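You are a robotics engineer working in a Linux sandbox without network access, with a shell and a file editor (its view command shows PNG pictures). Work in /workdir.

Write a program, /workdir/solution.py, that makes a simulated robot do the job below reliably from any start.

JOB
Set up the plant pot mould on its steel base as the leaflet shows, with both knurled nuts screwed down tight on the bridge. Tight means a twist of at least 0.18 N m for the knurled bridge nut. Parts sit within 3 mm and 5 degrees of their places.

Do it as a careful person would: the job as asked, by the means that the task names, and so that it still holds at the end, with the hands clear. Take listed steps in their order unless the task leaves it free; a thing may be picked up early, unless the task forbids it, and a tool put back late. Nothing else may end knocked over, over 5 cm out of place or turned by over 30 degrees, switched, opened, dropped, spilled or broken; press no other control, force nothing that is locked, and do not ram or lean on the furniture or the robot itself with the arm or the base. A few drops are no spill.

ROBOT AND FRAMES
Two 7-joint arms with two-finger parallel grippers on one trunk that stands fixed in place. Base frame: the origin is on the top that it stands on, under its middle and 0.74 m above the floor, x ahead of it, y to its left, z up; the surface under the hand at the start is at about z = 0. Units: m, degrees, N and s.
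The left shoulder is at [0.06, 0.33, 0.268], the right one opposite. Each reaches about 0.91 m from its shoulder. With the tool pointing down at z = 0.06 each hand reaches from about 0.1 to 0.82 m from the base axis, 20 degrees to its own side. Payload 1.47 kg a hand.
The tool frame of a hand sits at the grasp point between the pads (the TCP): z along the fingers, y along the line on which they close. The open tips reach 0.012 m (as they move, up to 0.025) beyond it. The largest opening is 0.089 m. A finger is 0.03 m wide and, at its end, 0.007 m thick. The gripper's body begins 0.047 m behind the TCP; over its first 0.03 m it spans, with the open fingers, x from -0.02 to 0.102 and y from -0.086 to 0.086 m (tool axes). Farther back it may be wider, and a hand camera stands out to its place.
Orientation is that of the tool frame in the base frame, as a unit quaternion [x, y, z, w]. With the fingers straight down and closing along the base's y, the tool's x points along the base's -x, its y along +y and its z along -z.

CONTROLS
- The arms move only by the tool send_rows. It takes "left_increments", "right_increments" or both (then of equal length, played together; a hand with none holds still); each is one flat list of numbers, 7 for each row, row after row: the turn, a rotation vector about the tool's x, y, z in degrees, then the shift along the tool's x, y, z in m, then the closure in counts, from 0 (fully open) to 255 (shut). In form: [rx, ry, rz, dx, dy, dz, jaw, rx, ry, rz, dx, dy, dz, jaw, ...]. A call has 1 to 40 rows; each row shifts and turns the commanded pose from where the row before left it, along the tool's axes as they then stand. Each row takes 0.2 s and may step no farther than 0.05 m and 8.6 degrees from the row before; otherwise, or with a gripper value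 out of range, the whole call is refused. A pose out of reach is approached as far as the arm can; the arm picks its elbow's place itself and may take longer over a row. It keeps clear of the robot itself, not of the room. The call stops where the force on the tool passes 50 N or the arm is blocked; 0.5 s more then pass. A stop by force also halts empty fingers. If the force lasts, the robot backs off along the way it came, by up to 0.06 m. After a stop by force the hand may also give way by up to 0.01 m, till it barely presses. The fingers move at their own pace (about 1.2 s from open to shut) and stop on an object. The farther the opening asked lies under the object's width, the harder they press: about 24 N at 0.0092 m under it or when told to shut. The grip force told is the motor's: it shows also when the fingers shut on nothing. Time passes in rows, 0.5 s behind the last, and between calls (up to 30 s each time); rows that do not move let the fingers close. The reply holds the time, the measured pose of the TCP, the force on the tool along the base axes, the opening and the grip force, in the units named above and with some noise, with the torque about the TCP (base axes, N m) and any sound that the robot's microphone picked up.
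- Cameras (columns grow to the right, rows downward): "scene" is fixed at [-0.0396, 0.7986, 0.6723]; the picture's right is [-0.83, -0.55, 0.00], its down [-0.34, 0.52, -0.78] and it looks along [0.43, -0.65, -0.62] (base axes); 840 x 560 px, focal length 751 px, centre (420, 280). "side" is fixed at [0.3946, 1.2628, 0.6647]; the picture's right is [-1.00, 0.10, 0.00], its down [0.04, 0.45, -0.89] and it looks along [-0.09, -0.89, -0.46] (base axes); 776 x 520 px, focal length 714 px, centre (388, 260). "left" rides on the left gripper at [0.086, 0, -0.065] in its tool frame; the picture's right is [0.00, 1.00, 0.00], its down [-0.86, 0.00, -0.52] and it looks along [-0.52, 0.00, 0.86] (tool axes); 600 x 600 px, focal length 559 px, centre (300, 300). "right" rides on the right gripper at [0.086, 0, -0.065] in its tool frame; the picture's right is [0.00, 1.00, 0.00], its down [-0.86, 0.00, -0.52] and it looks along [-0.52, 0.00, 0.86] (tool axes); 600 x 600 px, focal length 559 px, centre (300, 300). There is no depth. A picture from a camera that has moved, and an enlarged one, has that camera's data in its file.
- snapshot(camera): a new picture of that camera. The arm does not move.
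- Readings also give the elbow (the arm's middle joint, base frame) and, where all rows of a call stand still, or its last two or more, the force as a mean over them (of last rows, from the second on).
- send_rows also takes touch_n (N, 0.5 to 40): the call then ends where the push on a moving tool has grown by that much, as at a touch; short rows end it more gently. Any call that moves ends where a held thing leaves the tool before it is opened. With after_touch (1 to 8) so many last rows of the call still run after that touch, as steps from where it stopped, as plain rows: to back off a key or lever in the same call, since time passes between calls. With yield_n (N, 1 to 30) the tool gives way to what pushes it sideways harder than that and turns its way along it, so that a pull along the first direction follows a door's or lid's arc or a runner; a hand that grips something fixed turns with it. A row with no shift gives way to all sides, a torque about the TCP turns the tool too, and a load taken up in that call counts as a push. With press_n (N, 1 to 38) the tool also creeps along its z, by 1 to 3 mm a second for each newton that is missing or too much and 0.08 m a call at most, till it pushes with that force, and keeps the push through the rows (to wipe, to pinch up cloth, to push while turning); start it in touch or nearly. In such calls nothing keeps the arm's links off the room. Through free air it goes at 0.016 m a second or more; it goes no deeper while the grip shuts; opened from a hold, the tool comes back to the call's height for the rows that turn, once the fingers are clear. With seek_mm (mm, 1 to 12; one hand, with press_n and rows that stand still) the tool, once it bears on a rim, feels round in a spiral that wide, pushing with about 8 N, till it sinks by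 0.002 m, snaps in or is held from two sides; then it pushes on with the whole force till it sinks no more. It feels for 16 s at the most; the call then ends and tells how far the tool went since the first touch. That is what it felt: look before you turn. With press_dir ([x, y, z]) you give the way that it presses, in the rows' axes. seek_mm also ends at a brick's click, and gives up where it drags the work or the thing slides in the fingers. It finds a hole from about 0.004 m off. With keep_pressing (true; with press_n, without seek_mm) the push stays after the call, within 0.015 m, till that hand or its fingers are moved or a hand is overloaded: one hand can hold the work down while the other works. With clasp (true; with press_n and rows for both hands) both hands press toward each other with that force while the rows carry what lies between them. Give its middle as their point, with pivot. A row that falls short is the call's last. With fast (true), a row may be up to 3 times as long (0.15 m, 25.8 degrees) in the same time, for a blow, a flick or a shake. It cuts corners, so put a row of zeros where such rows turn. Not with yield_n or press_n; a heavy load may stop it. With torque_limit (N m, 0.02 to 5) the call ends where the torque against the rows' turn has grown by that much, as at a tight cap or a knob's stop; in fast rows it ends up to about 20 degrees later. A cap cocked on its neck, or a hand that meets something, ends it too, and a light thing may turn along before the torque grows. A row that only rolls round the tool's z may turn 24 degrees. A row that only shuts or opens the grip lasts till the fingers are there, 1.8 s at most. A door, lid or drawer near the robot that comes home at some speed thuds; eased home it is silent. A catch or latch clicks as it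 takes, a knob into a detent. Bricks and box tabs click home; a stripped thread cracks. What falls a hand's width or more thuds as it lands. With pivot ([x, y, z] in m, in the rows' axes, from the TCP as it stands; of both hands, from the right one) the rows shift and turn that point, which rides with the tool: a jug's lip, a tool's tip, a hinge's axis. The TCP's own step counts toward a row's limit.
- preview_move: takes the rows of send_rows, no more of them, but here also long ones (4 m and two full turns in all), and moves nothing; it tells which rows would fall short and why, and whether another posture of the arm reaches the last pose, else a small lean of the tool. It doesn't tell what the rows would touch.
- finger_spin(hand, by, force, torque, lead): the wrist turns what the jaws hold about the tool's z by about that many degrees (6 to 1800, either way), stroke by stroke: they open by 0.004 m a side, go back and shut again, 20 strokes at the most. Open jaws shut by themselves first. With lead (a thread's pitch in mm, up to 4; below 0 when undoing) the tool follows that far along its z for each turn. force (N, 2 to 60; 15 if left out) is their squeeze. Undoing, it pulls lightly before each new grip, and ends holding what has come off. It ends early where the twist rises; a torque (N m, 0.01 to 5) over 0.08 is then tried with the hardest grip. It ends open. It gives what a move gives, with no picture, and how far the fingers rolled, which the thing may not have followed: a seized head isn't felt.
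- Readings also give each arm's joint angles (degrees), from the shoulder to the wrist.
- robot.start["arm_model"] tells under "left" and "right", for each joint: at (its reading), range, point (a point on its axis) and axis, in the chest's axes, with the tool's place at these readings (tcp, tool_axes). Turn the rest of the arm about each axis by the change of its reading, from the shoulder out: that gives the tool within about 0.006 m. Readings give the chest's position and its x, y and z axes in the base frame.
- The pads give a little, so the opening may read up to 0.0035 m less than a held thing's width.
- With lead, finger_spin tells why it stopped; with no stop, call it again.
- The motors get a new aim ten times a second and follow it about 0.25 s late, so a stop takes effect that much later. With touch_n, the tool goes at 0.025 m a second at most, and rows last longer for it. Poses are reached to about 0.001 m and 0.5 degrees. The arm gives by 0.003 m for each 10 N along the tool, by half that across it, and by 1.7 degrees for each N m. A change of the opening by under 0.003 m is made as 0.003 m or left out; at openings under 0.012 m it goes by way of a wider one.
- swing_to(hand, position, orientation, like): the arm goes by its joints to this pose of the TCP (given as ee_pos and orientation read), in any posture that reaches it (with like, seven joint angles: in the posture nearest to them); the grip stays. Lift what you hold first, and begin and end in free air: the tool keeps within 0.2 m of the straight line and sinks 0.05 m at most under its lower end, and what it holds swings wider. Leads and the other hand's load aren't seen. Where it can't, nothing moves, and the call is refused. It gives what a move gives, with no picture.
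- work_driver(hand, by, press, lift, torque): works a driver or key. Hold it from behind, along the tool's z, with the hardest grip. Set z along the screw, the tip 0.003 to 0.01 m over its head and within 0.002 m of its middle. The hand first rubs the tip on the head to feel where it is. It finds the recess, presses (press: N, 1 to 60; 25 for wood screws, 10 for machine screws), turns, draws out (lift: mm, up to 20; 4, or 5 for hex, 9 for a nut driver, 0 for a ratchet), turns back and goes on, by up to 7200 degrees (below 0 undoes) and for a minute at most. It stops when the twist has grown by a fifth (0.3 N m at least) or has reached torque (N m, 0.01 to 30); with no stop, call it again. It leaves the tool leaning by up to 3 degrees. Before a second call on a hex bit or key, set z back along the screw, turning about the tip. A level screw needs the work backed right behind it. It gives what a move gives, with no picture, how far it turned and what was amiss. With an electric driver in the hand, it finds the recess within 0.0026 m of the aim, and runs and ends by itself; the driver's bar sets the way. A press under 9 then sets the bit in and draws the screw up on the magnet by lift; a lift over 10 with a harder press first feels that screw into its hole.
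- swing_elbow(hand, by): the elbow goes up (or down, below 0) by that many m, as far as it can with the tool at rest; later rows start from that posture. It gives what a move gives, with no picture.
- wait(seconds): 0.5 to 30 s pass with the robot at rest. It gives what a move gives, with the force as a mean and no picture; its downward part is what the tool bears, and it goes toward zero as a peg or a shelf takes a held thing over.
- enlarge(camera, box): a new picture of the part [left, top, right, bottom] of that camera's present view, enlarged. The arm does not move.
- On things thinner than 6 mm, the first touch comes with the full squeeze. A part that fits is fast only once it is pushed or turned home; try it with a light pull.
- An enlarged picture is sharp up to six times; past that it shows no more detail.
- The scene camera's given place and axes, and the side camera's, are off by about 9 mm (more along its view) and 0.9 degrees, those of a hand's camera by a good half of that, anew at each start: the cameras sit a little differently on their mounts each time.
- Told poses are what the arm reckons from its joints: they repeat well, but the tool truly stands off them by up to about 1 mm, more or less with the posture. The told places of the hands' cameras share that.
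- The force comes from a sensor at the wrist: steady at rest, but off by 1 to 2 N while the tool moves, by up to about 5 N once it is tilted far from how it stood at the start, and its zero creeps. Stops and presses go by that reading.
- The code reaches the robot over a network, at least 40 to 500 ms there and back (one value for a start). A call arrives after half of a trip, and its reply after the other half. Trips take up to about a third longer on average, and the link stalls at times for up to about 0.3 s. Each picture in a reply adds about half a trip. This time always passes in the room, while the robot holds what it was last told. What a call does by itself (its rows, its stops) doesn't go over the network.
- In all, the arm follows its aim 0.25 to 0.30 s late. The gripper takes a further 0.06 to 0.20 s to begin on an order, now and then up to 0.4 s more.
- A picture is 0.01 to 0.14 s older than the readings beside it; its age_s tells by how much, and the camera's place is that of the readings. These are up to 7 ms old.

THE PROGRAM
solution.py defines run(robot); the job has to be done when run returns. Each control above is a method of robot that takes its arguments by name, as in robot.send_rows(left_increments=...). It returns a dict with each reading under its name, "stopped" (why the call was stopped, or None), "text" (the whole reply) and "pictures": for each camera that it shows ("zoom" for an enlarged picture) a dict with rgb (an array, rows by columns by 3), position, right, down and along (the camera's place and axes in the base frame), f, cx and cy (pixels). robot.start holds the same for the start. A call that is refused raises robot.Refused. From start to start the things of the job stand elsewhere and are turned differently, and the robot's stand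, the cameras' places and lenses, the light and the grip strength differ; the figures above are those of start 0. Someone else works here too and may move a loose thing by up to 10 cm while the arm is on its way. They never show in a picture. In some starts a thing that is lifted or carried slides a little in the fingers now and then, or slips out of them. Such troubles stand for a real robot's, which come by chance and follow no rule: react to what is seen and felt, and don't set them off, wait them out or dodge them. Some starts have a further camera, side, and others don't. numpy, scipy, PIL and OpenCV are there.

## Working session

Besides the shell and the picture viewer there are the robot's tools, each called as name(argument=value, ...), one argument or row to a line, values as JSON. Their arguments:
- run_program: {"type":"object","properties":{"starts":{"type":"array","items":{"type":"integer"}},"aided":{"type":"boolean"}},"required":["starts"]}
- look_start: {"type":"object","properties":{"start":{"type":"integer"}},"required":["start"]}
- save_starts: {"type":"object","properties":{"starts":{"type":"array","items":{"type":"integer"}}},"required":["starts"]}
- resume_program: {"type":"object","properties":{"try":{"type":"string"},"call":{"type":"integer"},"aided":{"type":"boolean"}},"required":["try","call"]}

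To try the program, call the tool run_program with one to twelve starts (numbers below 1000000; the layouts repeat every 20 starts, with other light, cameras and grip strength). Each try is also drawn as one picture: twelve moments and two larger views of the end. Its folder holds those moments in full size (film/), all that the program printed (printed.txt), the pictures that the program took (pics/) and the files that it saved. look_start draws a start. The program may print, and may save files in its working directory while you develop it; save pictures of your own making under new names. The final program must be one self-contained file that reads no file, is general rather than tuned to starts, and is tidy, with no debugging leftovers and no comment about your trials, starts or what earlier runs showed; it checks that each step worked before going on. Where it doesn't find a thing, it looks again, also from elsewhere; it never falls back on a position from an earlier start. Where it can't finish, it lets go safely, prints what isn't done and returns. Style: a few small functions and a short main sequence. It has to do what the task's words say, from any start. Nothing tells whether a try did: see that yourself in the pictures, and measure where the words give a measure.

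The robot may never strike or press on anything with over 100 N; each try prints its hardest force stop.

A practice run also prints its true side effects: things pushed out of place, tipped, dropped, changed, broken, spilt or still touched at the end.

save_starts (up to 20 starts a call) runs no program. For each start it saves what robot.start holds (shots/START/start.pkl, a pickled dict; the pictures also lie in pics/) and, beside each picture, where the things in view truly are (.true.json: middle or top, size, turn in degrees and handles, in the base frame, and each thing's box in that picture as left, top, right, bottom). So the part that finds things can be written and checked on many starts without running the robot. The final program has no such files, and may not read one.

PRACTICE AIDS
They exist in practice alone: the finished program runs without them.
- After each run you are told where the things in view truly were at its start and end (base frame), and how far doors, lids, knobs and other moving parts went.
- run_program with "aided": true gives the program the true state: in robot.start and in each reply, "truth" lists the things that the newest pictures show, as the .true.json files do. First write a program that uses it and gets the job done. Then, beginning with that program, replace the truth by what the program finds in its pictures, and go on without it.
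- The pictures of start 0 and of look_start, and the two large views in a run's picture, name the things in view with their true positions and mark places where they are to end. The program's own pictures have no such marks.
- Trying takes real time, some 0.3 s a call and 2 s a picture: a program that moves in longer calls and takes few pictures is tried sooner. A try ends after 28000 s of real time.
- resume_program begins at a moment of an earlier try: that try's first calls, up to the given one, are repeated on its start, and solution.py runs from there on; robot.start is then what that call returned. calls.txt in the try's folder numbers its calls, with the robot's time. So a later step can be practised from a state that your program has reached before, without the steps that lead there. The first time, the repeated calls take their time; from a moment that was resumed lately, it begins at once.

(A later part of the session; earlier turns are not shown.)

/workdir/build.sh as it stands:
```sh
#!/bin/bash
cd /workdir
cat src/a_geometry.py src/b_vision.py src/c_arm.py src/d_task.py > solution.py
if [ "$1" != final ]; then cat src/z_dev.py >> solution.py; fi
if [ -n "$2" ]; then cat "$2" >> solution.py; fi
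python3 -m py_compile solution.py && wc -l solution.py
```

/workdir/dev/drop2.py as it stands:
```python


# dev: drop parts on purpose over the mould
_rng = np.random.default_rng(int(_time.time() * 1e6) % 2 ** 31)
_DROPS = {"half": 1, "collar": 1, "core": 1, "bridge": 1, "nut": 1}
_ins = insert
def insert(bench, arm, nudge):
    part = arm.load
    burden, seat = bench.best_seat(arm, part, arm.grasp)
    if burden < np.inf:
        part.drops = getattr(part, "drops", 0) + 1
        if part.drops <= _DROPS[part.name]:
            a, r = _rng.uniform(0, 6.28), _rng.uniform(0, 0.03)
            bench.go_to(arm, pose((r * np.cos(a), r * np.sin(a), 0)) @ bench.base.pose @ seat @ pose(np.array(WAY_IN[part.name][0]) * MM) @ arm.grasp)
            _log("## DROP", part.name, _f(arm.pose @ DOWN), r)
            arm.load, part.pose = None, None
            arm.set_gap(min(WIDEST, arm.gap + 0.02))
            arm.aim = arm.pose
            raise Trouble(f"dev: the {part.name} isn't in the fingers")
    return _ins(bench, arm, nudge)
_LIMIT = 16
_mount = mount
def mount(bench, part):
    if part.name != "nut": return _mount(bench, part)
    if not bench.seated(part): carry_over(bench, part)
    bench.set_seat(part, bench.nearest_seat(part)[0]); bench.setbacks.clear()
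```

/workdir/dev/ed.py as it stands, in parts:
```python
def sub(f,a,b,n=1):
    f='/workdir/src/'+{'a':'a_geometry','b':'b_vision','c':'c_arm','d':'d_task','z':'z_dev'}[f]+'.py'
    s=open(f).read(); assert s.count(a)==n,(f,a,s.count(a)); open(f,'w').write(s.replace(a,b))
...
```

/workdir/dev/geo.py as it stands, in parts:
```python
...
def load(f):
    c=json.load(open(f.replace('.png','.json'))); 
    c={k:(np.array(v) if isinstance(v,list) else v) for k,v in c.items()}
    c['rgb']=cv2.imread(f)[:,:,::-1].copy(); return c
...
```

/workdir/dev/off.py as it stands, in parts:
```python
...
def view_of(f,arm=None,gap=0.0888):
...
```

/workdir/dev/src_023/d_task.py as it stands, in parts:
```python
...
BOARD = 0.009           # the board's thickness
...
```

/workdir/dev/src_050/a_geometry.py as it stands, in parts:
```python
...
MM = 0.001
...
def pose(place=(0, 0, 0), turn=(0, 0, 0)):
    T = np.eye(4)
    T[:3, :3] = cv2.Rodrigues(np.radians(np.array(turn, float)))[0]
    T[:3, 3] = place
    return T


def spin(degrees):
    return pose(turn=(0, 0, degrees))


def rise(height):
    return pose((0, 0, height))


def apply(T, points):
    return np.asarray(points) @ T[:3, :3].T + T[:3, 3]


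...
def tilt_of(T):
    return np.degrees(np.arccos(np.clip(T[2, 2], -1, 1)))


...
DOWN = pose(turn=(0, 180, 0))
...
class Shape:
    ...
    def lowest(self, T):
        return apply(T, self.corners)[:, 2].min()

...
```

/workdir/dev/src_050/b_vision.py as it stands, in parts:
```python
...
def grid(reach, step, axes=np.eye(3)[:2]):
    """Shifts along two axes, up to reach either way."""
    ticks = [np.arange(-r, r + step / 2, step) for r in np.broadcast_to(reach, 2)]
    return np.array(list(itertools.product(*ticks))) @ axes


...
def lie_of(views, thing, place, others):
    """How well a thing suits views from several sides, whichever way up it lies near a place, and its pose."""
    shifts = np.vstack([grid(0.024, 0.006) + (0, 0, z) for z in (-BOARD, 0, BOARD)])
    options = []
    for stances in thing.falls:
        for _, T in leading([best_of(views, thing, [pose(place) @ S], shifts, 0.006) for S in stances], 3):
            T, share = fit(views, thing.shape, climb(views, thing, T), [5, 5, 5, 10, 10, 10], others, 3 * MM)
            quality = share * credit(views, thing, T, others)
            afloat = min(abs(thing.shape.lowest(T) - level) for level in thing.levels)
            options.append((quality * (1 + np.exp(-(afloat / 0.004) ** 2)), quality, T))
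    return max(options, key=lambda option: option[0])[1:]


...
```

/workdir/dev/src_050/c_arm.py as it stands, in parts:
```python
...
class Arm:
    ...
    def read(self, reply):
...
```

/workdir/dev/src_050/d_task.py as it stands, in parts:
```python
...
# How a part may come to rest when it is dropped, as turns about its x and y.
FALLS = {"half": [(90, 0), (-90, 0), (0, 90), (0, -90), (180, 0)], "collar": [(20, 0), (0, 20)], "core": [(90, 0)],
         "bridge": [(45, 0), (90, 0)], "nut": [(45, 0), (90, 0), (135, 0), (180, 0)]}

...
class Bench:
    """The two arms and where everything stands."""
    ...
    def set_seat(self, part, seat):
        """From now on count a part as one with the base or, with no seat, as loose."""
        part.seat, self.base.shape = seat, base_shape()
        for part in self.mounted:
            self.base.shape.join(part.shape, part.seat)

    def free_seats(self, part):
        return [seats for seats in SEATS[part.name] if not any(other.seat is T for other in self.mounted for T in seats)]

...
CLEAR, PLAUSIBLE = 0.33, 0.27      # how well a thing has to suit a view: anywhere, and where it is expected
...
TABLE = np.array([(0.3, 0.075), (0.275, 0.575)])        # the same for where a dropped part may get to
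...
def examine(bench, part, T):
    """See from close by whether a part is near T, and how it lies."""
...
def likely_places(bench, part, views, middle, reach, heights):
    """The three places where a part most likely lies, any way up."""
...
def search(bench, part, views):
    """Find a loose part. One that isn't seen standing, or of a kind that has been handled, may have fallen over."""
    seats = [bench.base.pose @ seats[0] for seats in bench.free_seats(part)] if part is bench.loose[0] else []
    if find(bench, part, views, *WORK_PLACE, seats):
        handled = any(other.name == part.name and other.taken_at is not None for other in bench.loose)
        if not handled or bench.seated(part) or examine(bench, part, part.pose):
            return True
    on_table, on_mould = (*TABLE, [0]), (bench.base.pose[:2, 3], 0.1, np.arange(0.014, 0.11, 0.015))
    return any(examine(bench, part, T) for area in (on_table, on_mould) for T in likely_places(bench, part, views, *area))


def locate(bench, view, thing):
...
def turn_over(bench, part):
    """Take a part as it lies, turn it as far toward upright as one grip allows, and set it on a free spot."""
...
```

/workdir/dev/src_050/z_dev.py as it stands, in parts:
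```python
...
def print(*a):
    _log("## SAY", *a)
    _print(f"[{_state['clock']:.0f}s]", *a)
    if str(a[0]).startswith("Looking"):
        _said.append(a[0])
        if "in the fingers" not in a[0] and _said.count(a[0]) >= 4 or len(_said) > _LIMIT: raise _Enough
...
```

View /workdir/dev/a.png

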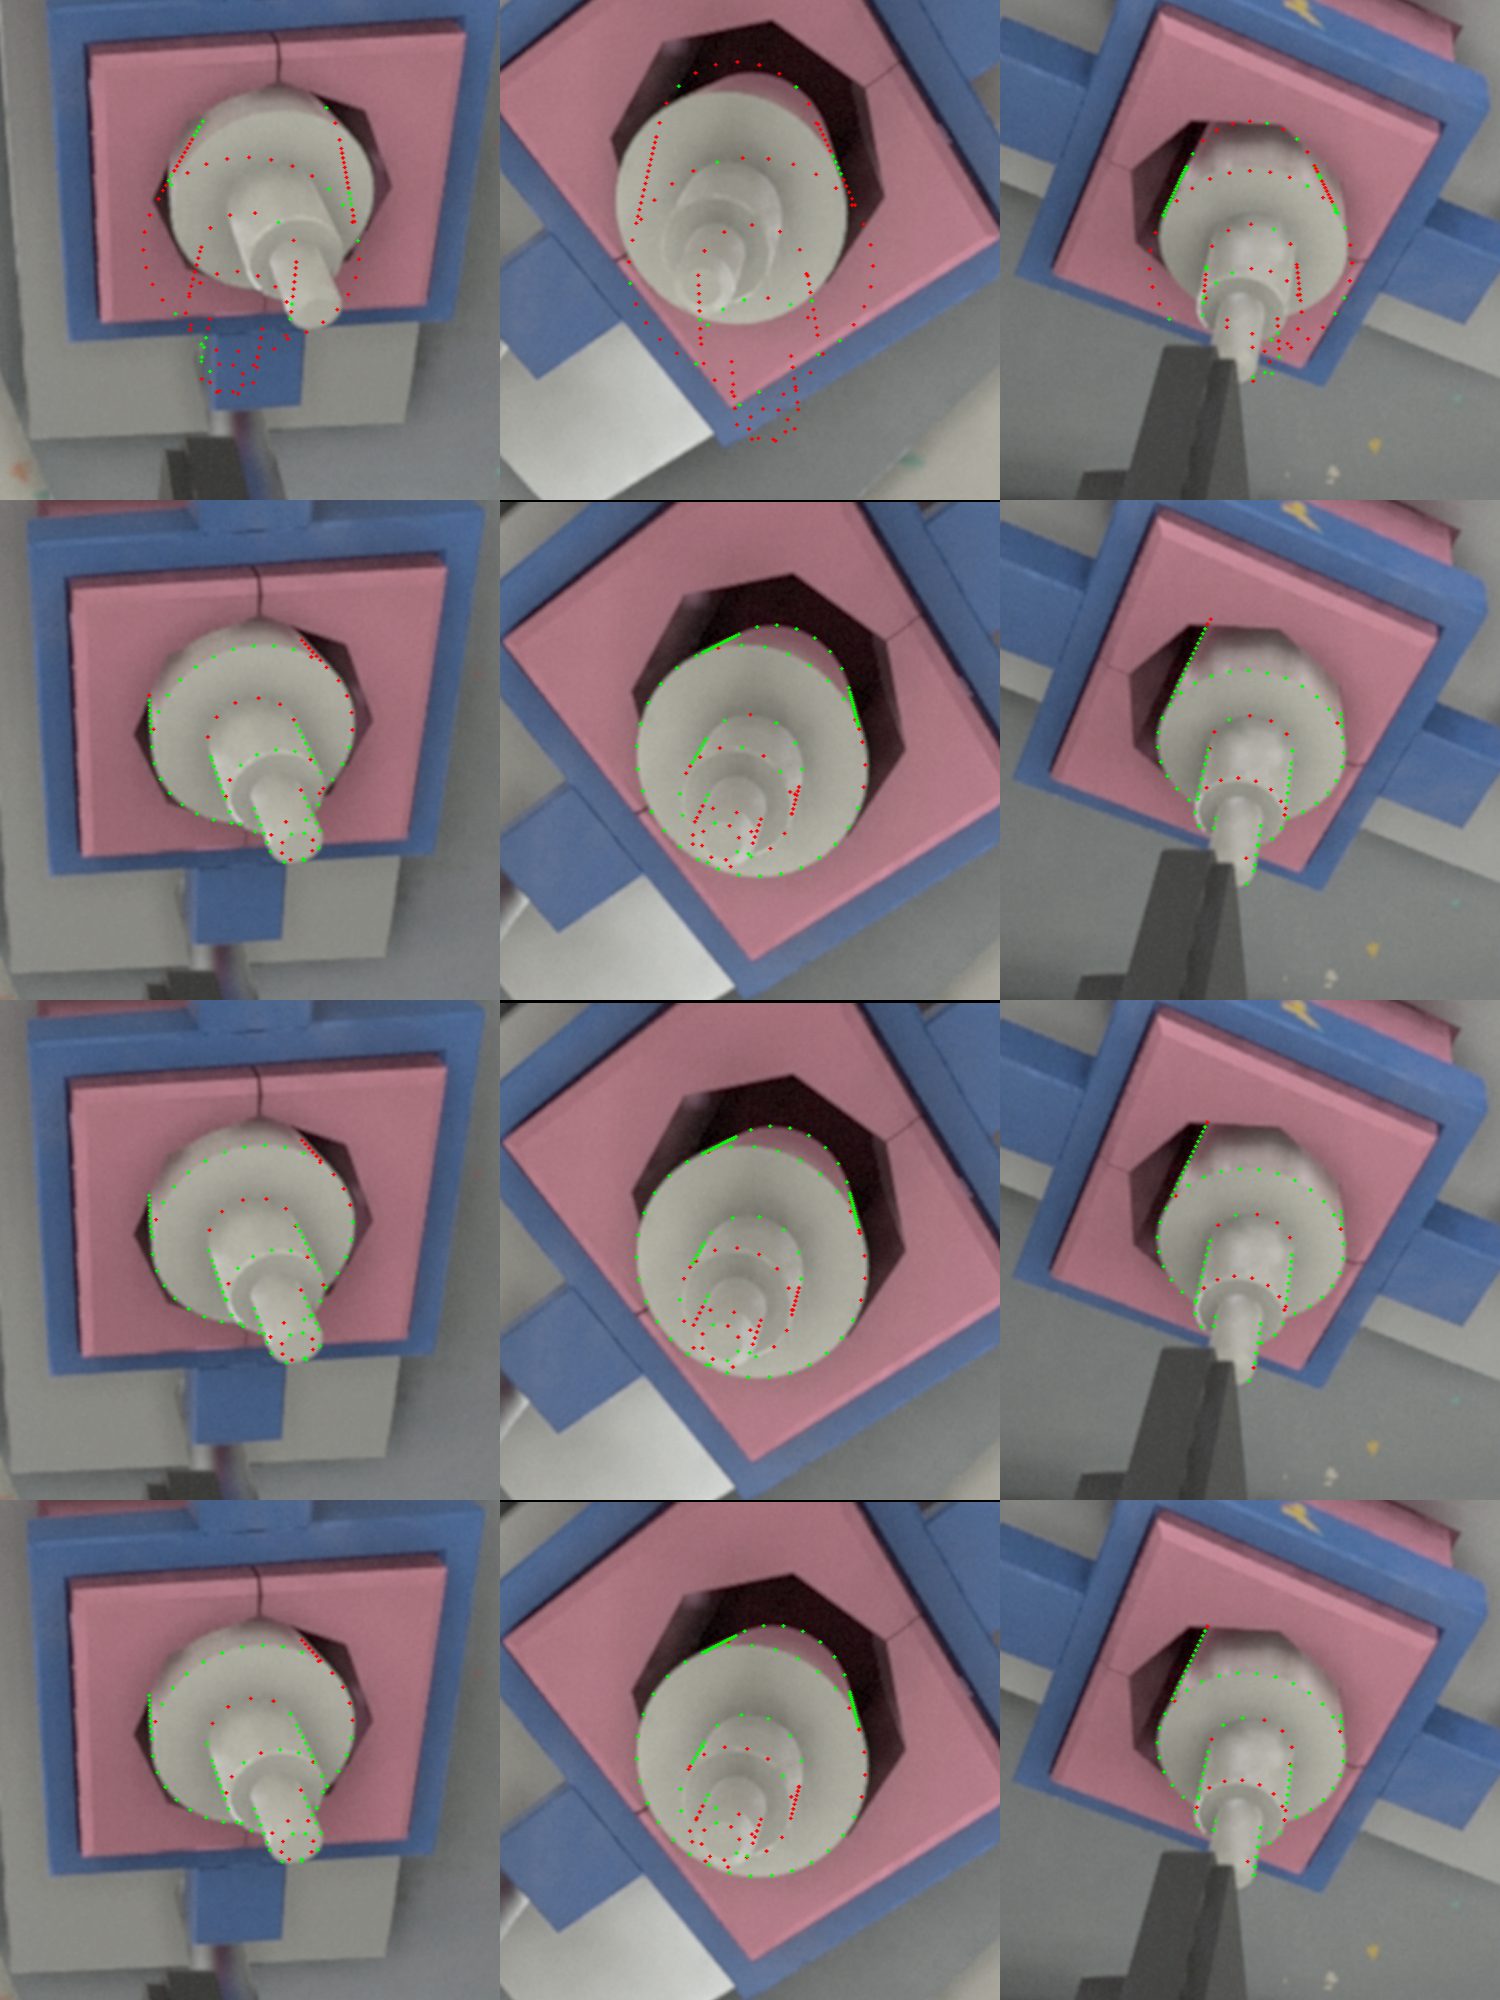

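```bash
cd /workdir/dev; python3 - <<'EOF'
from ed import *
sub('d', '''"collar": [(20, 0), (0, 20)], "core": [(90, 0)],
         "bridge": [(45, 0), (90, 0)], "nut"''', '''"core": [(45, 0), (90, 0)],
         "collar": [(20, 0), (0, 20), (55, 0), (35, 35)], "bridge": [(45, 0), (90, 0)],
         "nut"''')
sub('d', '''    on_table, on_mould = (*TABLE, [0]), (bench.base.pose[:2, 3], 0.1, np.arange(0.014, 0.11, 0.015))
    return any(examine(bench, part, T) for area in (on_table, on_mould) for T in likely_places(bench, part, views, *area))
''', '''    on_table, on_mould = (*TABLE, [0]), (bench.base.pose[:2, 3], 0.1, np.arange(0.014, 0.11, 0.015))
    return any(examine(bench, part, T) for area in (on_table, on_mould)
               for T in seats * (area is on_mould) + likely_places(bench, part, views, *area))
''')
sub('b', '''    shifts = np.vstack([grid(0.024, 0.006) + (0, 0, z) for z in (-BOARD, 0, BOARD)])
''', '''    layers = 3 if place[2] > BOARD + MM else 1      # on top of something its height is less sure
    shifts = np.vstack([grid(0.024, 0.006) + (0, 0, n * BOARD) for n in range(-layers, layers + 1)])
''')
EOF
grep -n -A3 "^FALLS" ../src/d_task.py
cat > t45.py <<'EOF'
from off import *
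import off,re
from multiprocessing import Pool
st=pickle.load(open('/workdir/shots/0/start.pkl','rb'))
class R: start=st
def bench_at(base,n):
    b=Bench(R); b.board.pose=pose((0.339,0.116,BOARD)); b.base.pose=base
    for p in b.parts[:n]: b.set_seat(p,b.free_seats(p)[0][0])
    return b
def plan(b,part):
    info=[]
    b.go_to=lambda arm,T: info.append((arm,T))
    for arm in b.arms:
        arm.gap=0; arm.set_gap=lambda g:0; arm.lower=lambda T,**k:0; arm.release=lambda:0; arm.move=lambda *a,**k:0
    off.examine=lambda *a:True
    t0=time.time()
    try:
        turn_over(b,part); arm,T=info[0]; U=info[1][1]
        return f"{arm.side} w{arm.width*1000:.0f} slant {tilt_of(T@DOWN):.0f} -> tilt {tilt_of(U@inv(arm.grasp)):.0f} {time.time()-t0:.0f}s"
    except Trouble as e: return f"{e} {time.time()-t0:.0f}s"
def job(a):
    run,n,k=a
    fits=pickle.load(open(f'/workdir/runs/051_start{run}/fits.pkl','rb'))
    f=[f for f in fits if f['view']==n][-1]
    b=bench_at(f['others'][0][1],k); part=b.parts[k]
    views=[view_of(f'/workdir/runs/051_start{run}/v{m:03d}.pkl') for m in range(n,n+3)]
    S=b.base.pose@b.free_seats(part)[0][0]
    axis=(views[0].tool@rise(0.13))[:3,3]
    t0=time.time()
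    place=(*apply(S,part.middle)[:2],part.shape.lowest(S)) if k==3 else (*axis[:2],max(BOARD,axis[2]-0.02))
    q,T=lie_of(views,part,place,[b.base]); part.pose=T
    print(a,np.round(place,3),f'q {q:.2f} was {f["q"]:.2f}',(apply(T,part.middle)*1000).round(1),f'tilt {tilt_of(T):.0f} {time.time()-t0:.0f}s',plan(b,part) if q>CLEAR else '',flush=True)
def over(a):
    run,n,base,true=a
    b=bench_at(base,2); part=b.parts[2]
    views=[view_of(f'/workdir/runs/051_start{run}/v{m:03d}.pkl') for m in range(n,n+4)]
    for area in ((*TABLE,[0]),(b.base.pose[:2, 3], 0.1, np.arange(0.014, 0.11, 0.015))):
        t0=time.time()
        print(run,true,[((apply(T,part.middle)*1000).round(),round(tilt_of(T))) for T in likely_places(b,part,views,*area)],f'{time.time()-t0:.0f}s',flush=True)
with Pool(2) as p:
    p.map(job,[(12,98,3),(13,134,3),(13,159,3),(13,184,3),(13,200,3),(2,75,2),(2,78,2),(2,88,2),(2,105,2),(2,108,2)],1)
    p.map(over,[(0,58,pose((0.2741,0.0984,0.0088))@spin(57.9),(244,96,68)),(3,67,pose((0.2555,0.1007,0.0085))@spin(25.4),(228,116,69))],1)
EOF
python3 t45.py
```

```text
25:FALLS = {"half": [(90, 0), (-90, 0), (0, 90), (0, -90), (180, 0)], "core": [(45, 0), (90, 0)],
26-         "collar": [(20, 0), (0, 20), (55, 0), (35, 35)], "bridge": [(45, 0), (90, 0)],
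27-         "nut": [(45, 0), (90, 0), (135, 0), (180, 0)]}
28-
(13, 134, 3) [0.24 0.1  0.03] q 0.64 was 0.20 [251.3 105.   86.7] tilt 55 3s the fingers didn't close properly on the core 11s
(13, 159, 3) [0.24 0.1  0.03] q 0.71 was 0.23 [251.  104.8  87.1] tilt 55 4s the fingers didn't close properly on the core 12s
(13, 184, 3) [0.24 0.1  0.03] q 0.56 was 0.16 [251.  104.9  86.7] tilt 55 6s the fingers didn't close properly on the core 32s
(13, 200, 3) [0.24 0.1  0.03] q 0.71 was 0.72 [251.2 105.   86.9] tilt 55 5s the fingers didn't close properly on the core 15s
(12, 98, 3) [0.25 0.14 0.03] q 0.65 was 0.21 [247.7 149.8  72.1] tilt 1 3s the fingers didn't close properly on the core 101s
(2, 75, 2) [0.2  0.15 0.01] q 0.76 was 0.18 [222.8 166.7  48.3] tilt 61 19s the fingers didn't close properly on the collar 6s
(2, 78, 2) [0.21 0.15 0.03] q 0.72 was 0.16 [222.7 166.8  47.9] tilt 61 14s the fingers didn't close properly on the collar 6s
(2, 88, 2) [0.2  0.15 0.01] q 0.75 was 0.30 [222.9 166.8  47.7] tilt 61 15s the fingers didn't close properly on the collar 7s
(2, 105, 2) [0.21 0.15 0.01] q 0.71 was 0.18 [222.6 166.8  47.8] tilt 61 16s the fingers didn't close properly on the collar 6s
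(2, 108, 2) [0.23 0.16 0.03] q 0.75 was 0.50 [222.6 166.7  47.9] tilt 61 15s the fingers didn't close properly on the collar 6s
0 (244, 96, 68) [(array([233., 105.,  55.]), 49)] 7s
3 (228, 116, 69) [(array([218., 110.,  55.]), 49)] 8s
3 (228, 116, 69) [(array([260., 121.,  99.]), 49), (array([320., 131., 159.]), 49)] 30s
0 (244, 96, 68) [(array([274.,  98.,  99.]), 49), (array([329.,  93., 159.]), 49), (array([229., 138.,  61.]), 55)] 34s
```

```bash
cd /workdir/dev; python3 - <<'EOF'
s=open('t45.py').read()
s=s[:s.index('with Pool')].replace("arm.move=lambda *a,**k:0","arm.move=lambda *a,**k:0; arm.take=lambda p,g,w,arm=arm:(setattr(arm,'load',p),setattr(arm,'grasp',g),setattr(arm,'width',w),setattr(p,'taken_at',p.pose))")
s=s.replace('''-> tilt''','''grasp {(arm.grasp[:3,3]*1000).round()} -> tilt''')
s+='''
def hang(a):
    run,n,base=a
    b=bench_at(base,2); part=b.parts[2]
    views=[view_of(f'/workdir/runs/051_start{run}/v{m:03d}.pkl') for m in (n+1,n+3,n+5,n+7,n+9,n+11)]
    S=b.base.pose@b.free_seats(part)[0][0]
    q,T=lie_of(views,part,(*apply(S,part.middle)[:2],part.shape.lowest(S)),[b.base]); part.pose=T
    print(run,f'q {q:.2f}',(apply(T,part.middle)*1000).round(1),f'tilt {tilt_of(T):.0f}',plan(b,part),flush=True)
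with Pool(2) as p:
    r=p.map_async(job,[(12,98,3),(13,134,3)],1)
    p.map(hang,[(0,58,pose((0.2741,0.0984,0.0088))@spin(57.9)),(3,67,pose((0.2555,0.1007,0.0085))@spin(25.4))],1); r.get()
'''
open('t46.py','w').write(s)
EOF
python3 t46.py
```

```text
(13, 134, 3) [0.24 0.1  0.03] q 0.64 was 0.20 [251.3 105.   86.7] tilt 55 4s right w36 slant 0 grasp [ 0. 11. 50.] -> tilt 1 37s
(12, 98, 3) [0.25 0.14 0.03] q 0.65 was 0.21 [247.7 149.8  72.1] tilt 1 4s right w36 slant 1 grasp [-0.  0. 59.] -> tilt 0 145s
0 q 0.49 [250.1  93.7  73.9] tilt 44 right w82 slant 33 grasp [-2.  0. 12.] -> tilt 7 81s
3 q 0.48 [231.1 116.4  69.5] tilt 44 right w82 slant 29 grasp [-2.  0. 12.] -> tilt 9 26s
```

```bash
cd /workdir; sed -e 's/^_DROPS = .*/_DROPS = {"half": 0, "collar": 1, "core": 1, "bridge": 0, "nut": 0}/' -e 's/^_LIMIT = .*/_LIMIT = 6/' dev/drop2.py > dev/drop3.py; cat >> dev/drop3.py <<'EOF'
def mount(bench, part):
    if part.name == "bridge": raise _Enough
    return _mount(bench, part)
EOF
./build.sh dev dev/drop3.py
```

```text
1482 solution.py
```

run_program(
  starts=[0,3,12,13,16,17],
)

```text
start 0: the program ran to its end; ended at 865 s after 363 calls; force stops 0; side effects: none; picture: runs/052_start0/film.png
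truly, at the start (base frame, m): steel mould base middle [0.275, 0.098, 0.063], turned 58.0 degrees; silicone mould half middle [0.279, 0.306, 0.037], turned -70.0 degrees; silicone mould half middle [0.279, -0.074, 0.037], turned 75.0 degrees; clamping collar middle [0.428, 0.457, 0.017], turned -61.0 degrees; pot core middle [0.311, -0.212, 0.05], turned 171.0 degrees; core bridge middle [0.429, 0.116, 0.025], turned -90.0 degrees; knurled bridge nut middle [0.435, -0.072, 0.016], turned -55.0 degrees; knurled bridge nut middle [0.406, -0.202, 0.016], turned -175.0 degrees; pot mould work board middle [0.339, 0.116, 0.01], turned -90.0 degrees; pot mould leaflet middle [0.624, 0.116, 0.133], turned -90.0 degrees
truly, at the end (base frame, m): steel mould base middle [0.275, 0.098, 0.063], turned 58.0 degrees; silicone mould half middle [0.291, 0.088, 0.047], turned -122.0 degrees; silicone mould half middle [0.26, 0.108, 0.047], turned 58.0 degrees; clamping collar middle [0.275, 0.098, 0.061], turned -122.0 degrees; pot core middle [0.276, 0.097, 0.072], turned -130.0 degrees; core bridge middle [0.429, 0.116, 0.025], turned -90.0 degrees; knurled bridge nut middle [0.435, -0.072, 0.016], turned -55.0 degrees; knurled bridge nut middle [0.406, -0.202, 0.016], turned -175.0 degrees; pot mould work board middle [0.339, 0.116, 0.01], turned -90.0 degrees; pot mould leaflet middle [0.624, 0.116, 0.133], turned -90.0 degrees
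[281s] Looking again: dev: the collar isn't in the fingers.
[557s] Looking again: dev: the core isn't in the fingers.
dev: gave up

start 3: the program ran to its end; ended at 841 s after 356 calls; force stops 0; side effects: none; picture: runs/052_start3/film.png
truly, at the start (base frame, m): steel mould base middle [0.255, 0.102, 0.063], turned 25.0 degrees; silicone mould half middle [0.279, 0.306, 0.037], turned -70.0 degrees; silicone mould half middle [0.279, -0.074, 0.037], turned 75.0 degrees; clamping collar middle [0.409, 0.427, 0.017], turned -153.0 degrees; pot core middle [0.39, -0.226, 0.05], turned 16.0 degrees; core bridge middle [0.429, 0.116, 0.025], turned -90.0 degrees; knurled bridge nut middle [0.457, -0.08, 0.016], turned 149.0 degrees; knurled bridge nut middle [0.319, -0.146, 0.016], turned 58.0 degrees; pot mould work board middle [0.339, 0.116, 0.01], turned -90.0 degrees; pot mould leaflet middle [0.624, 0.116, 0.133], turned -90.0 degrees
truly, at the end (base frame, m): steel mould base middle [0.255, 0.102, 0.063], turned 25.0 degrees; silicone mould half middle [0.263, 0.085, 0.047], turned -155.0 degrees; silicone mould half middle [0.247, 0.118, 0.047], turned 25.0 degrees; clamping collar middle [0.255, 0.102, 0.061], turned 25.0 degrees; pot core middle [0.255, 0.102, 0.072], turned 123.0 degrees; core bridge middle [0.429, 0.116, 0.025], turned -90.0 degrees; knurled bridge nut middle [0.457, -0.08, 0.016], turned 149.0 degrees; knurled bridge nut middle [0.319, -0.146, 0.016], turned 58.0 degrees; pot mould work board middle [0.339, 0.116, 0.01], turned -90.0 degrees; pot mould leaflet middle [0.624, 0.116, 0.133], turned -90.0 degrees
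[279s] Looking again: dev: the collar isn't in the fingers.
[641s] Looking again: the core isn't in the fingers.
dev: gave up

start 12: the program ran to its end; ended at 1039 s after 417 calls; force stops 0; side effects: none; picture: runs/052_start12/film.png
truly, at the start (base frame, m): steel mould base middle [0.249, 0.145, 0.063], turned 76.0 degrees; silicone mould half middle [0.279, 0.306, 0.037], turned -70.0 degrees; silicone mould half middle [0.279, -0.074, 0.037], turned 75.0 degrees; clamping collar middle [0.435, 0.425, 0.017], turned -14.0 degrees; pot core middle [0.47, -0.153, 0.05], turned -68.0 degrees; core bridge middle [0.429, 0.116, 0.025], turned -90.0 degrees; knurled bridge nut middle [0.374, -0.057, 0.016], turned 104.0 degrees; knurled bridge nut middle [0.397, -0.213, 0.016], turned -155.0 degrees; pot mould work board middle [0.339, 0.116, 0.01], turned -90.0 degrees; pot mould leaflet middle [0.629, 0.135, 0.133], turned -89.0 degrees
truly, at the end (base frame, m): steel mould base middle [0.249, 0.145, 0.063], turned 76.0 degrees; silicone mould half middle [0.267, 0.141, 0.047], turned -104.0 degrees; silicone mould half middle [0.232, 0.149, 0.047], turned 76.0 degrees; clamping collar middle [0.25, 0.145, 0.061], turned -104.0 degrees; pot core middle [0.249, 0.146, 0.072], turned -80.0 degrees; core bridge middle [0.429, 0.116, 0.025], turned -90.0 degrees; knurled bridge nut middle [0.374, -0.057, 0.016], turned 104.0 degrees; knurled bridge nut middle [0.397, -0.213, 0.016], turned -155.0 degrees; pot mould work board middle [0.339, 0.116, 0.01], turned -90.0 degrees; pot mould leaflet middle [0.629, 0.135, 0.133], turned -89.0 degrees
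[283s] Looking again: dev: the collar isn't in the fingers.
[387s] Looking again: the fingers didn't close properly on the collar.
[714s] Looking again: dev: the core isn't in the fingers.
dev: gave up

start 13: the program ran to its end; ended at 898 s after 386 calls; force stops 0; side effects: none; picture: runs/052_start13/film.png
truly, at the start (base frame, m): steel mould base middle [0.241, 0.103, 0.063], turned -160.0 degrees; silicone mould half middle [0.278, 0.346, 0.037], turned -70.0 degrees; silicone mould half middle [0.279, -0.034, 0.037], turned 75.0 degrees; clamping collar middle [0.327, 0.485, 0.017], turned -26.0 degrees; pot core middle [0.336, -0.18, 0.05], turned -75.0 degrees; core bridge middle [0.429, 0.157, 0.025], turned -90.0 degrees; knurled bridge nut middle [0.383, 0.146, 0.016], turned 91.0 degrees; knurled bridge nut middle [0.426, -0.177, 0.016], turned -13.0 degrees; pot mould leaflet middle [0.624, 0.166, 0.133], turned -90.0 degrees; pot mould work board middle [0.339, 0.156, 0.01], turned -90.0 degrees
truly, at the end (base frame, m): steel mould base middle [0.241, 0.103, 0.063], turned -160.0 degrees; silicone mould half middle [0.247, 0.086, 0.047], turned -161.0 degrees; silicone mould half middle [0.235, 0.12, 0.047], turned 19.0 degrees; clamping collar middle [0.241, 0.103, 0.061], turned 19.0 degrees; pot core middle [0.239, 0.103, 0.072], turned -98.0 degrees; core bridge middle [0.429, 0.157, 0.025], turned -90.0 degrees; knurled bridge nut middle [0.383, 0.146, 0.016], turned 91.0 degrees; knurled bridge nut middle [0.426, -0.177, 0.016], turned -13.0 degrees; pot mould work board middle [0.339, 0.156, 0.01], turned -90.0 degrees; pot mould leaflet middle [0.624, 0.166, 0.133], turned -90.0 degrees
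[282s] Looking again: dev: the collar isn't in the fingers.
[541s] Looking again: dev: the core isn't in the fingers.
dev: gave up

start 16: the program ran to its end; ended at 1114 s after 476 calls; force stops 0; side effects: none; picture: runs/052_start16/film.png
truly, at the start (base frame, m): steel mould base middle [0.266, 0.172, 0.063], turned 166.0 degrees; silicone mould half middle [0.279, 0.306, 0.037], turned -70.0 degrees; silicone mould half middle [0.279, -0.074, 0.037], turned 75.0 degrees; clamping collar middle [0.358, 0.427, 0.017], turned 140.0 degrees; pot core middle [0.39, -0.215, 0.05], turned -79.0 degrees; core bridge middle [0.429, 0.116, 0.025], turned -90.0 degrees; knurled bridge nut middle [0.475, -0.038, 0.016], turned 9.0 degrees; knurled bridge nut middle [0.329, -0.181, 0.016], turned 126.0 degrees; pot mould work board middle [0.339, 0.116, 0.01], turned -90.0 degrees; pot mould leaflet middle [0.629, 0.113, 0.133], turned -88.0 degrees
truly, at the end (base frame, m): steel mould base middle [0.266, 0.172, 0.063], turned 166.0 degrees; silicone mould half middle [0.261, 0.154, 0.047], turned 166.0 degrees; silicone mould half middle [0.27, 0.189, 0.047], turned -14.0 degrees; clamping collar middle [0.265, 0.172, 0.061], turned 166.0 degrees; pot core middle [0.266, 0.172, 0.072], turned -94.0 degrees; core bridge middle [0.429, 0.116, 0.025], turned -90.0 degrees; knurled bridge nut middle [0.475, -0.038, 0.016], turned 9.0 degrees; knurled bridge nut middle [0.329, -0.181, 0.016], turned 126.0 degrees; pot mould work board middle [0.339, 0.116, 0.01], turned -90.0 degrees; pot mould leaflet middle [0.629, 0.113, 0.133], turned -88.0 degrees
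[272s] Looking again: dev: the collar isn't in the fingers.
[486s] Looking again: the half isn't where it was.
[805s] Looking again: dev: the core isn't in the fingers.
dev: gave up

start 17: the program ran to its end; ended at 1919 s after 650 calls; force stops 0; side effects: none; picture: runs/052_start17/film.png
truly, at the start (base frame, m): steel mould base middle [0.277, 0.048, 0.063], turned -4.0 degrees; silicone mould half middle [0.279, 0.306, 0.037], turned -70.0 degrees; silicone mould half middle [0.279, -0.074, 0.037], turned 75.0 degrees; clamping collar middle [0.421, 0.446, 0.017], turned 93.0 degrees; pot core middle [0.44, -0.209, 0.05], turned -9.0 degrees; core bridge middle [0.429, 0.116, 0.025], turned -90.0 degrees; knurled bridge nut middle [0.496, 0.244, 0.016], turned 110.0 degrees; knurled bridge nut middle [0.308, -0.216, 0.016], turned -104.0 degrees; pot mould leaflet middle [0.624, 0.116, 0.133], turned -90.0 degrees; pot mould work board middle [0.339, 0.116, 0.01], turned -90.0 degrees
truly, at the end (base frame, m): steel mould base middle [0.277, 0.048, 0.063], turned -4.0 degrees; silicone mould half middle [0.278, 0.066, 0.047], turned -4.0 degrees; silicone mould half middle [0.275, 0.03, 0.047], turned 176.0 degrees; clamping collar middle [0.276, 0.047, 0.061], turned -4.0 degrees; pot core middle [0.277, 0.049, 0.072], turned -108.0 degrees; core bridge middle [0.429, 0.116, 0.025], turned -90.0 degrees; knurled bridge nut middle [0.496, 0.244, 0.016], turned 110.0 degrees; knurled bridge nut middle [0.308, -0.216, 0.016], turned -104.0 degrees; pot mould work board middle [0.339, 0.116, 0.01], turned -90.0 degrees; pot mould leaflet middle [0.624, 0.116, 0.133], turned -90.0 degrees
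[220s] Looking again: the half isn't in the fingers.
[443s] Looking again: the half isn't in the fingers.
[612s] Looking again: the half isn't in the fingers.
[812s] Looking again: dev: the collar isn't in the fingers.
[1167s] Looking again: the half isn't where it was.
[1540s] Looking again: dev: the core isn't in the fingers.
dev: gave up
```

```bash
cd /workdir/runs; grep "## \|#  find\|seat error" 052_start16/log.txt | awk -F'[[s]' '$2>=270 && $2<=800' | cut -c1-170 | uniq; echo; grep "## \|left the tool" 052_start17/log.txt | awk -F'[[s]' '$2>=180 && $2<=1540' | cut -c1-230 | uniq; grep -B6 "SAY Looking again: the half isn't where" 052_start1[67]/log.txt | cut -c1-200
```

```text
[271s 314r] ## DROP collar [269.1 175.4 162.2] yaw 165.7 tilt [ 0.78 -0.21] 0.005768229119610808
[272s 315r] ## SAY Looking again: dev: the collar isn't in the fingers.
[290s 344r] #  find base [265.2 173.2   9. ] yaw 165.5 tilt [0.3  0.27]
[290s 347r] #  find collar NOT FOUND
[332s 415r] ## lie v37 collar q 0.16 middle [255.8 182.7  49. ] up [-0.48  0.72  0.51] tilt 60 lowest -1.8
[363s 456r] ## lie v40 collar q 0.81 middle [267.3 171.9  75.8] up [-0.19 -0.06  0.98] tilt 11 lowest 57.4
[363s 456r] #  seat error collar [ 0.5 -1.  15.  -3.7 10.5 -0.3]
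[393s 478r] ## take collar right 0.082
[397s 511r] ## spot collar [218.  47.  12.] tilt 4
[444s 579r] ## lie v43 collar q 0.86 middle [217.   46.6  17.1] up [-0. -0.  1.] tilt 0 lowest 9.0
[474s 600r] #  seat error half [ 0.1  0.4 -0.5  0.  -0.  -0.1]
[486s 611r] ## SAY Looking again: the half isn't where it was.
[507s 638r] #  find base [264.6 173.7   8.7] yaw 165.2 tilt [0.05 0.49]
[507s 641r] #  find half [251.5 165.6   8.8] yaw -17.5 tilt [0.04 0.55]
[507s 641r] #  seat error half [-10.7 -11.2 -10.   -0.    0.1  -2.7]
[541s 686r] ## lie v52 half q 0.87 middle [274.1 198.2  47. ] up [-0.   0.1  1. ] tilt 6 lowest 22.2
[541s 687r] #  seat error half [ 2.3  7.8  3.7  5.6 -0.3 -1.4]
[583s 742r] ## take half right 0.064
[587s 788r] ## spot half [338.  57.   9.] tilt 1
[652s 891r] ## lie v55 half q 0.86 middle [336.5  36.2  30.7] up [ 0. -0.  1.] tilt 0 lowest 7.8
[678s 908r] #  seat error half [ 0.2  0.3 -0.8 -0.1  0.  -0.2]
[696s 924r] ## take half left 0.058
[722s 963r] #  seat error half [ 0.1 -0.1 -0.6 -0.2  0.1  0.1]
[722s 963r] ## in half True (0, 0) [ 0.1 -0.1 -0.6 -0.2  0.1  0.1]
[726s 968r] #  seat error half [ 0.2 -0.3 -0.4 -0.3 -0.   0.4]
[749s 990r] ## take collar right 0.082
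[770s 1018r] #  seat error collar [-0.2 -0.5 -0.4  0.2  0.1  0.2]
[770s 1018r] ## in collar True (0, 0) [-0.2 -0.5 -0.4  0.2  0.1  0.2]
[773s 1022r] #  seat error collar [-0.3 -0.5 -0.2  0.  -0.1  0.3]
[793s 1039r] ## take core right 0.016

[205s 231r] ## take half left 0.058
[216s 244r]   left at [274.2  24.8 201.4] yaw 85.7 tilt [0.02 0.49] F [-0.2  0.1  0. ] gap 45.9 J [45, -17, 9, 138, 4, 58, -42] ['heard: thud', 'stopped in row 6 (left hand): the held thing left the tool; the commanded pose is now
[220s 247r] ## SAY Looking again: the half isn't in the fingers.
[289s 320r] ## lie v25 half q 0.61 middle [278.1  55.7  42.3] up [-0.01  1.    0.08] tilt 85 lowest 19.8
[322s 345r] ## take half right 0.064
[327s 414r] ## spot half [270. 186.   9.] tilt 5
[400s 503r] ## lie v28 half q 0.56 middle [290.8 186.1  30.8] up [0. 0. 1.] tilt 0 lowest 7.9
[432s 524r] ## take half right 0.058
[439s 532r]   right at [288.  150.  202.5] yaw -151.3 tilt [-0.25 -0.42] F [ 0.3  0.4 -0.2] gap 40.0 J [60, 13, 6, 105, -2, 62, 37] ['heard: thud', 'stopped in row 4 (right hand): the held thing left the tool; the commanded pose i
[443s 534r] ## SAY Looking again: the half isn't in the fingers.
[507s 626r] ## lie v37 half q 0.85 middle [286.9 156.7  30.2] up [0. 0. 1.] tilt 0 lowest 7.4
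[545s 651r] ## take half left 0.058
[572s 691r] ## in half True (0, 0) [ 0.1 -0.2 -0.7 -0.2 -0.1 -0.3]
[603s 716r] ## take half right 0.058
[608s 722r]   right at [276.6 -74.9 178. ] yaw 164.9 tilt [-0.06 -0.45] F [ 0.2 -0.1 -0.4] gap 5.9 J [14, -28, 34, 148, 18, 57, 50] ['stopped in row 6 (right hand): the held thing left the tool; the commanded pose is now the measu
[612s 725r] ## SAY Looking again: the half isn't in the fingers.
[682s 827r] ## lie v52 half q 0.74 middle [273.3 -77.7  31.2] up [0. 0. 1.] tilt 0 lowest 8.4
[740s 869r] ## take half left 0.058
[768s 910r] ## in half True (0, 0) [-0.1  0.2 -0.3 -0.  -0.2  0.1]
[798s 934r] ## take collar left 0.082
[811s 948r] ## DROP collar [279.5  44.6 163.2] yaw 175.9 tilt [0.35 0.22] 0.0025270172100479416
[812s 949r] ## SAY Looking again: dev: the collar isn't in the fingers.
[874s 1035r] ## lie v68 collar q 0.16 middle [270.7  55.1  56.7] up [-0.29  0.74  0.6 ] tilt 53 lowest 11.2
[923s 1101r] ## lie v71 collar q 0.20 middle [277.4  39.8  52.6] up [-0.1   0.54  0.84] tilt 33 lowest 20.7
[960s 1140r] ## lie v74 collar q 0.79 middle [279.7  43.   78.3] up [-0.16  0.2   0.97] tilt 15 lowest 56.9
[1000s 1178r] ## take collar right 0.082
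[1005s 1212r] ## spot collar [278. -84.  11.] tilt 3
[1042s 1275r] ## spot collar [288. 176.  11.] tilt 3
[1115s 1351r] ## lie v77 collar q 0.57 middle [287.3 176.5  16.2] up [-0.  0.  1.] tilt 0 lowest 8.1
[1167s 1386r] ## SAY Looking again: the half isn't where it was.
[1243s 1473r] ## lie v86 half q 0.66 middle [273.2 -29.4  24.2] up [ 0. -1. -0.] tilt 90 lowest 8.7
[1276s 1493r] ## take half left 0.064
[1280s 1512r] ## spot half [297. -73.  10.] tilt 1
[1339s 1575r] ## lie v89 half q 0.73 middle [279.4 -82.7  31. ] up [ 0. -0.  1.] tilt 0 lowest 8.2
[1396s 1611r] ## take half right 0.058
[1424s 1651r] ## in half True (0, 0) [-0.3 -0.8 -1.  -0.2 -0.  -0. ]
[1458s 1678r] ## take collar right 0.082
[1498s 1735r] ## in collar True (0, 0) [ 0.3  0.6 -1.  -0.3  0.2  0.3]
[1529s 1758r] ## take core right 0.016
[1538s 1767r] ## DROP core [294.4  45.6 218.1] yaw -124.2 tilt [-0.01  0.26] 0.01637877949695944
[1540s 1769r] ## SAY Looking again: dev: the core isn't in the fingers.
052_start16/log.txt-[486s 610r]       fit v47 [264.9 172.8   9.1] yaw 165.7 tilt [0.53 0.19] share 0.73 moved [ 0.11  0.13  0.14 -0.13 -0.01  0.05]
052_start16/log.txt-[486s 610r]       fit v47 [264.9 172.8   9.2] yaw 165.7 tilt [0.53 0.19] share 0.74 moved [ 0.12  0.26  0.18 -0.47 -0.32  0.06]
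052_start16/log.txt-[486s 610r]    settle v47 base q 0.73 [264.9 172.8   9.1] yaw 165.7 tilt [0.53 0.19] by [ 0.1  0.1 -0.1 -0.1 -0.   0. ]
052_start16/log.txt-[486s 611r]       fit v47 [265.  172.8  19. ] yaw -14.4 tilt [0.58 0.18] share 0.17 moved [-0.08 -0.11 -0.14  0.04  0.   -0.01]
052_start16/log.txt-[486s 611r]       fit v47 [261.3 181.6   9.2] yaw -21.4 tilt [0.56 0.26] share 0.12 moved [-0.28  0.13  0.   -0.    0.07  0.47]
052_start16/log.txt-[486s 611r]    settle v47 half q 0.17 [265.  172.8  19. ] yaw -14.4 tilt [0.58 0.18] by [-0.1 -0.1 -0.3  0.2  0.  -0. ]
052_start16/log.txt:[486s 611r] ## SAY Looking again: the half isn't where it was.
--
052_start17/log.txt-[1167s 1385r]       fit v81 [276.5  48.    9.3] yaw 175.8 tilt [-0.25  0.02] share 0.29 moved [ 0.1  -0.13  0.28 -0.08  0.14  0.13]
052_start17/log.txt-[1167s 1386r]       fit v81 [276.5  48.6   9.4] yaw 175.7 tilt [ 0.38 -0.11] share 0.61 moved [ 0.11 -0.29  0.43 -0.39  0.08  0.01]
052_start17/log.txt-[1167s 1386r]    settle v81 base q 0.61 [276.5  48.6   9.4] yaw 175.7 tilt [ 0.38 -0.11] by [ 0.1 -0.7 -0.1 -0.7  0.2  0. ]
052_start17/log.txt-[1167s 1386r]       fit v81 [276.6  47.9  19.3] yaw 175.7 tilt [ 0.42 -0.1 ] share 0.09 moved [-0.01  0.1  -0.11 -0.03 -0.02 -0.01]
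052_start17/log.txt-[1167s 1386r]       fit v81 [277.4  55.4   0.7] yaw 175.6 tilt [ 0.28 -0.13] share 0.24 moved [ 0.04 -0.11  0.18  0.1   0.03 -0.07]
052_start17/log.txt-[1167s 1386r]    settle v81 half q 0.19 [277.4  55.4   0.7] yaw 175.6 tilt [ 0.28 -0.13] by [ -0.3  -7.6 -18.8  -0.6   0.2  -0.1]
052_start17/log.txt:[1167s 1386r] ## SAY Looking again: the half isn't where it was.
```

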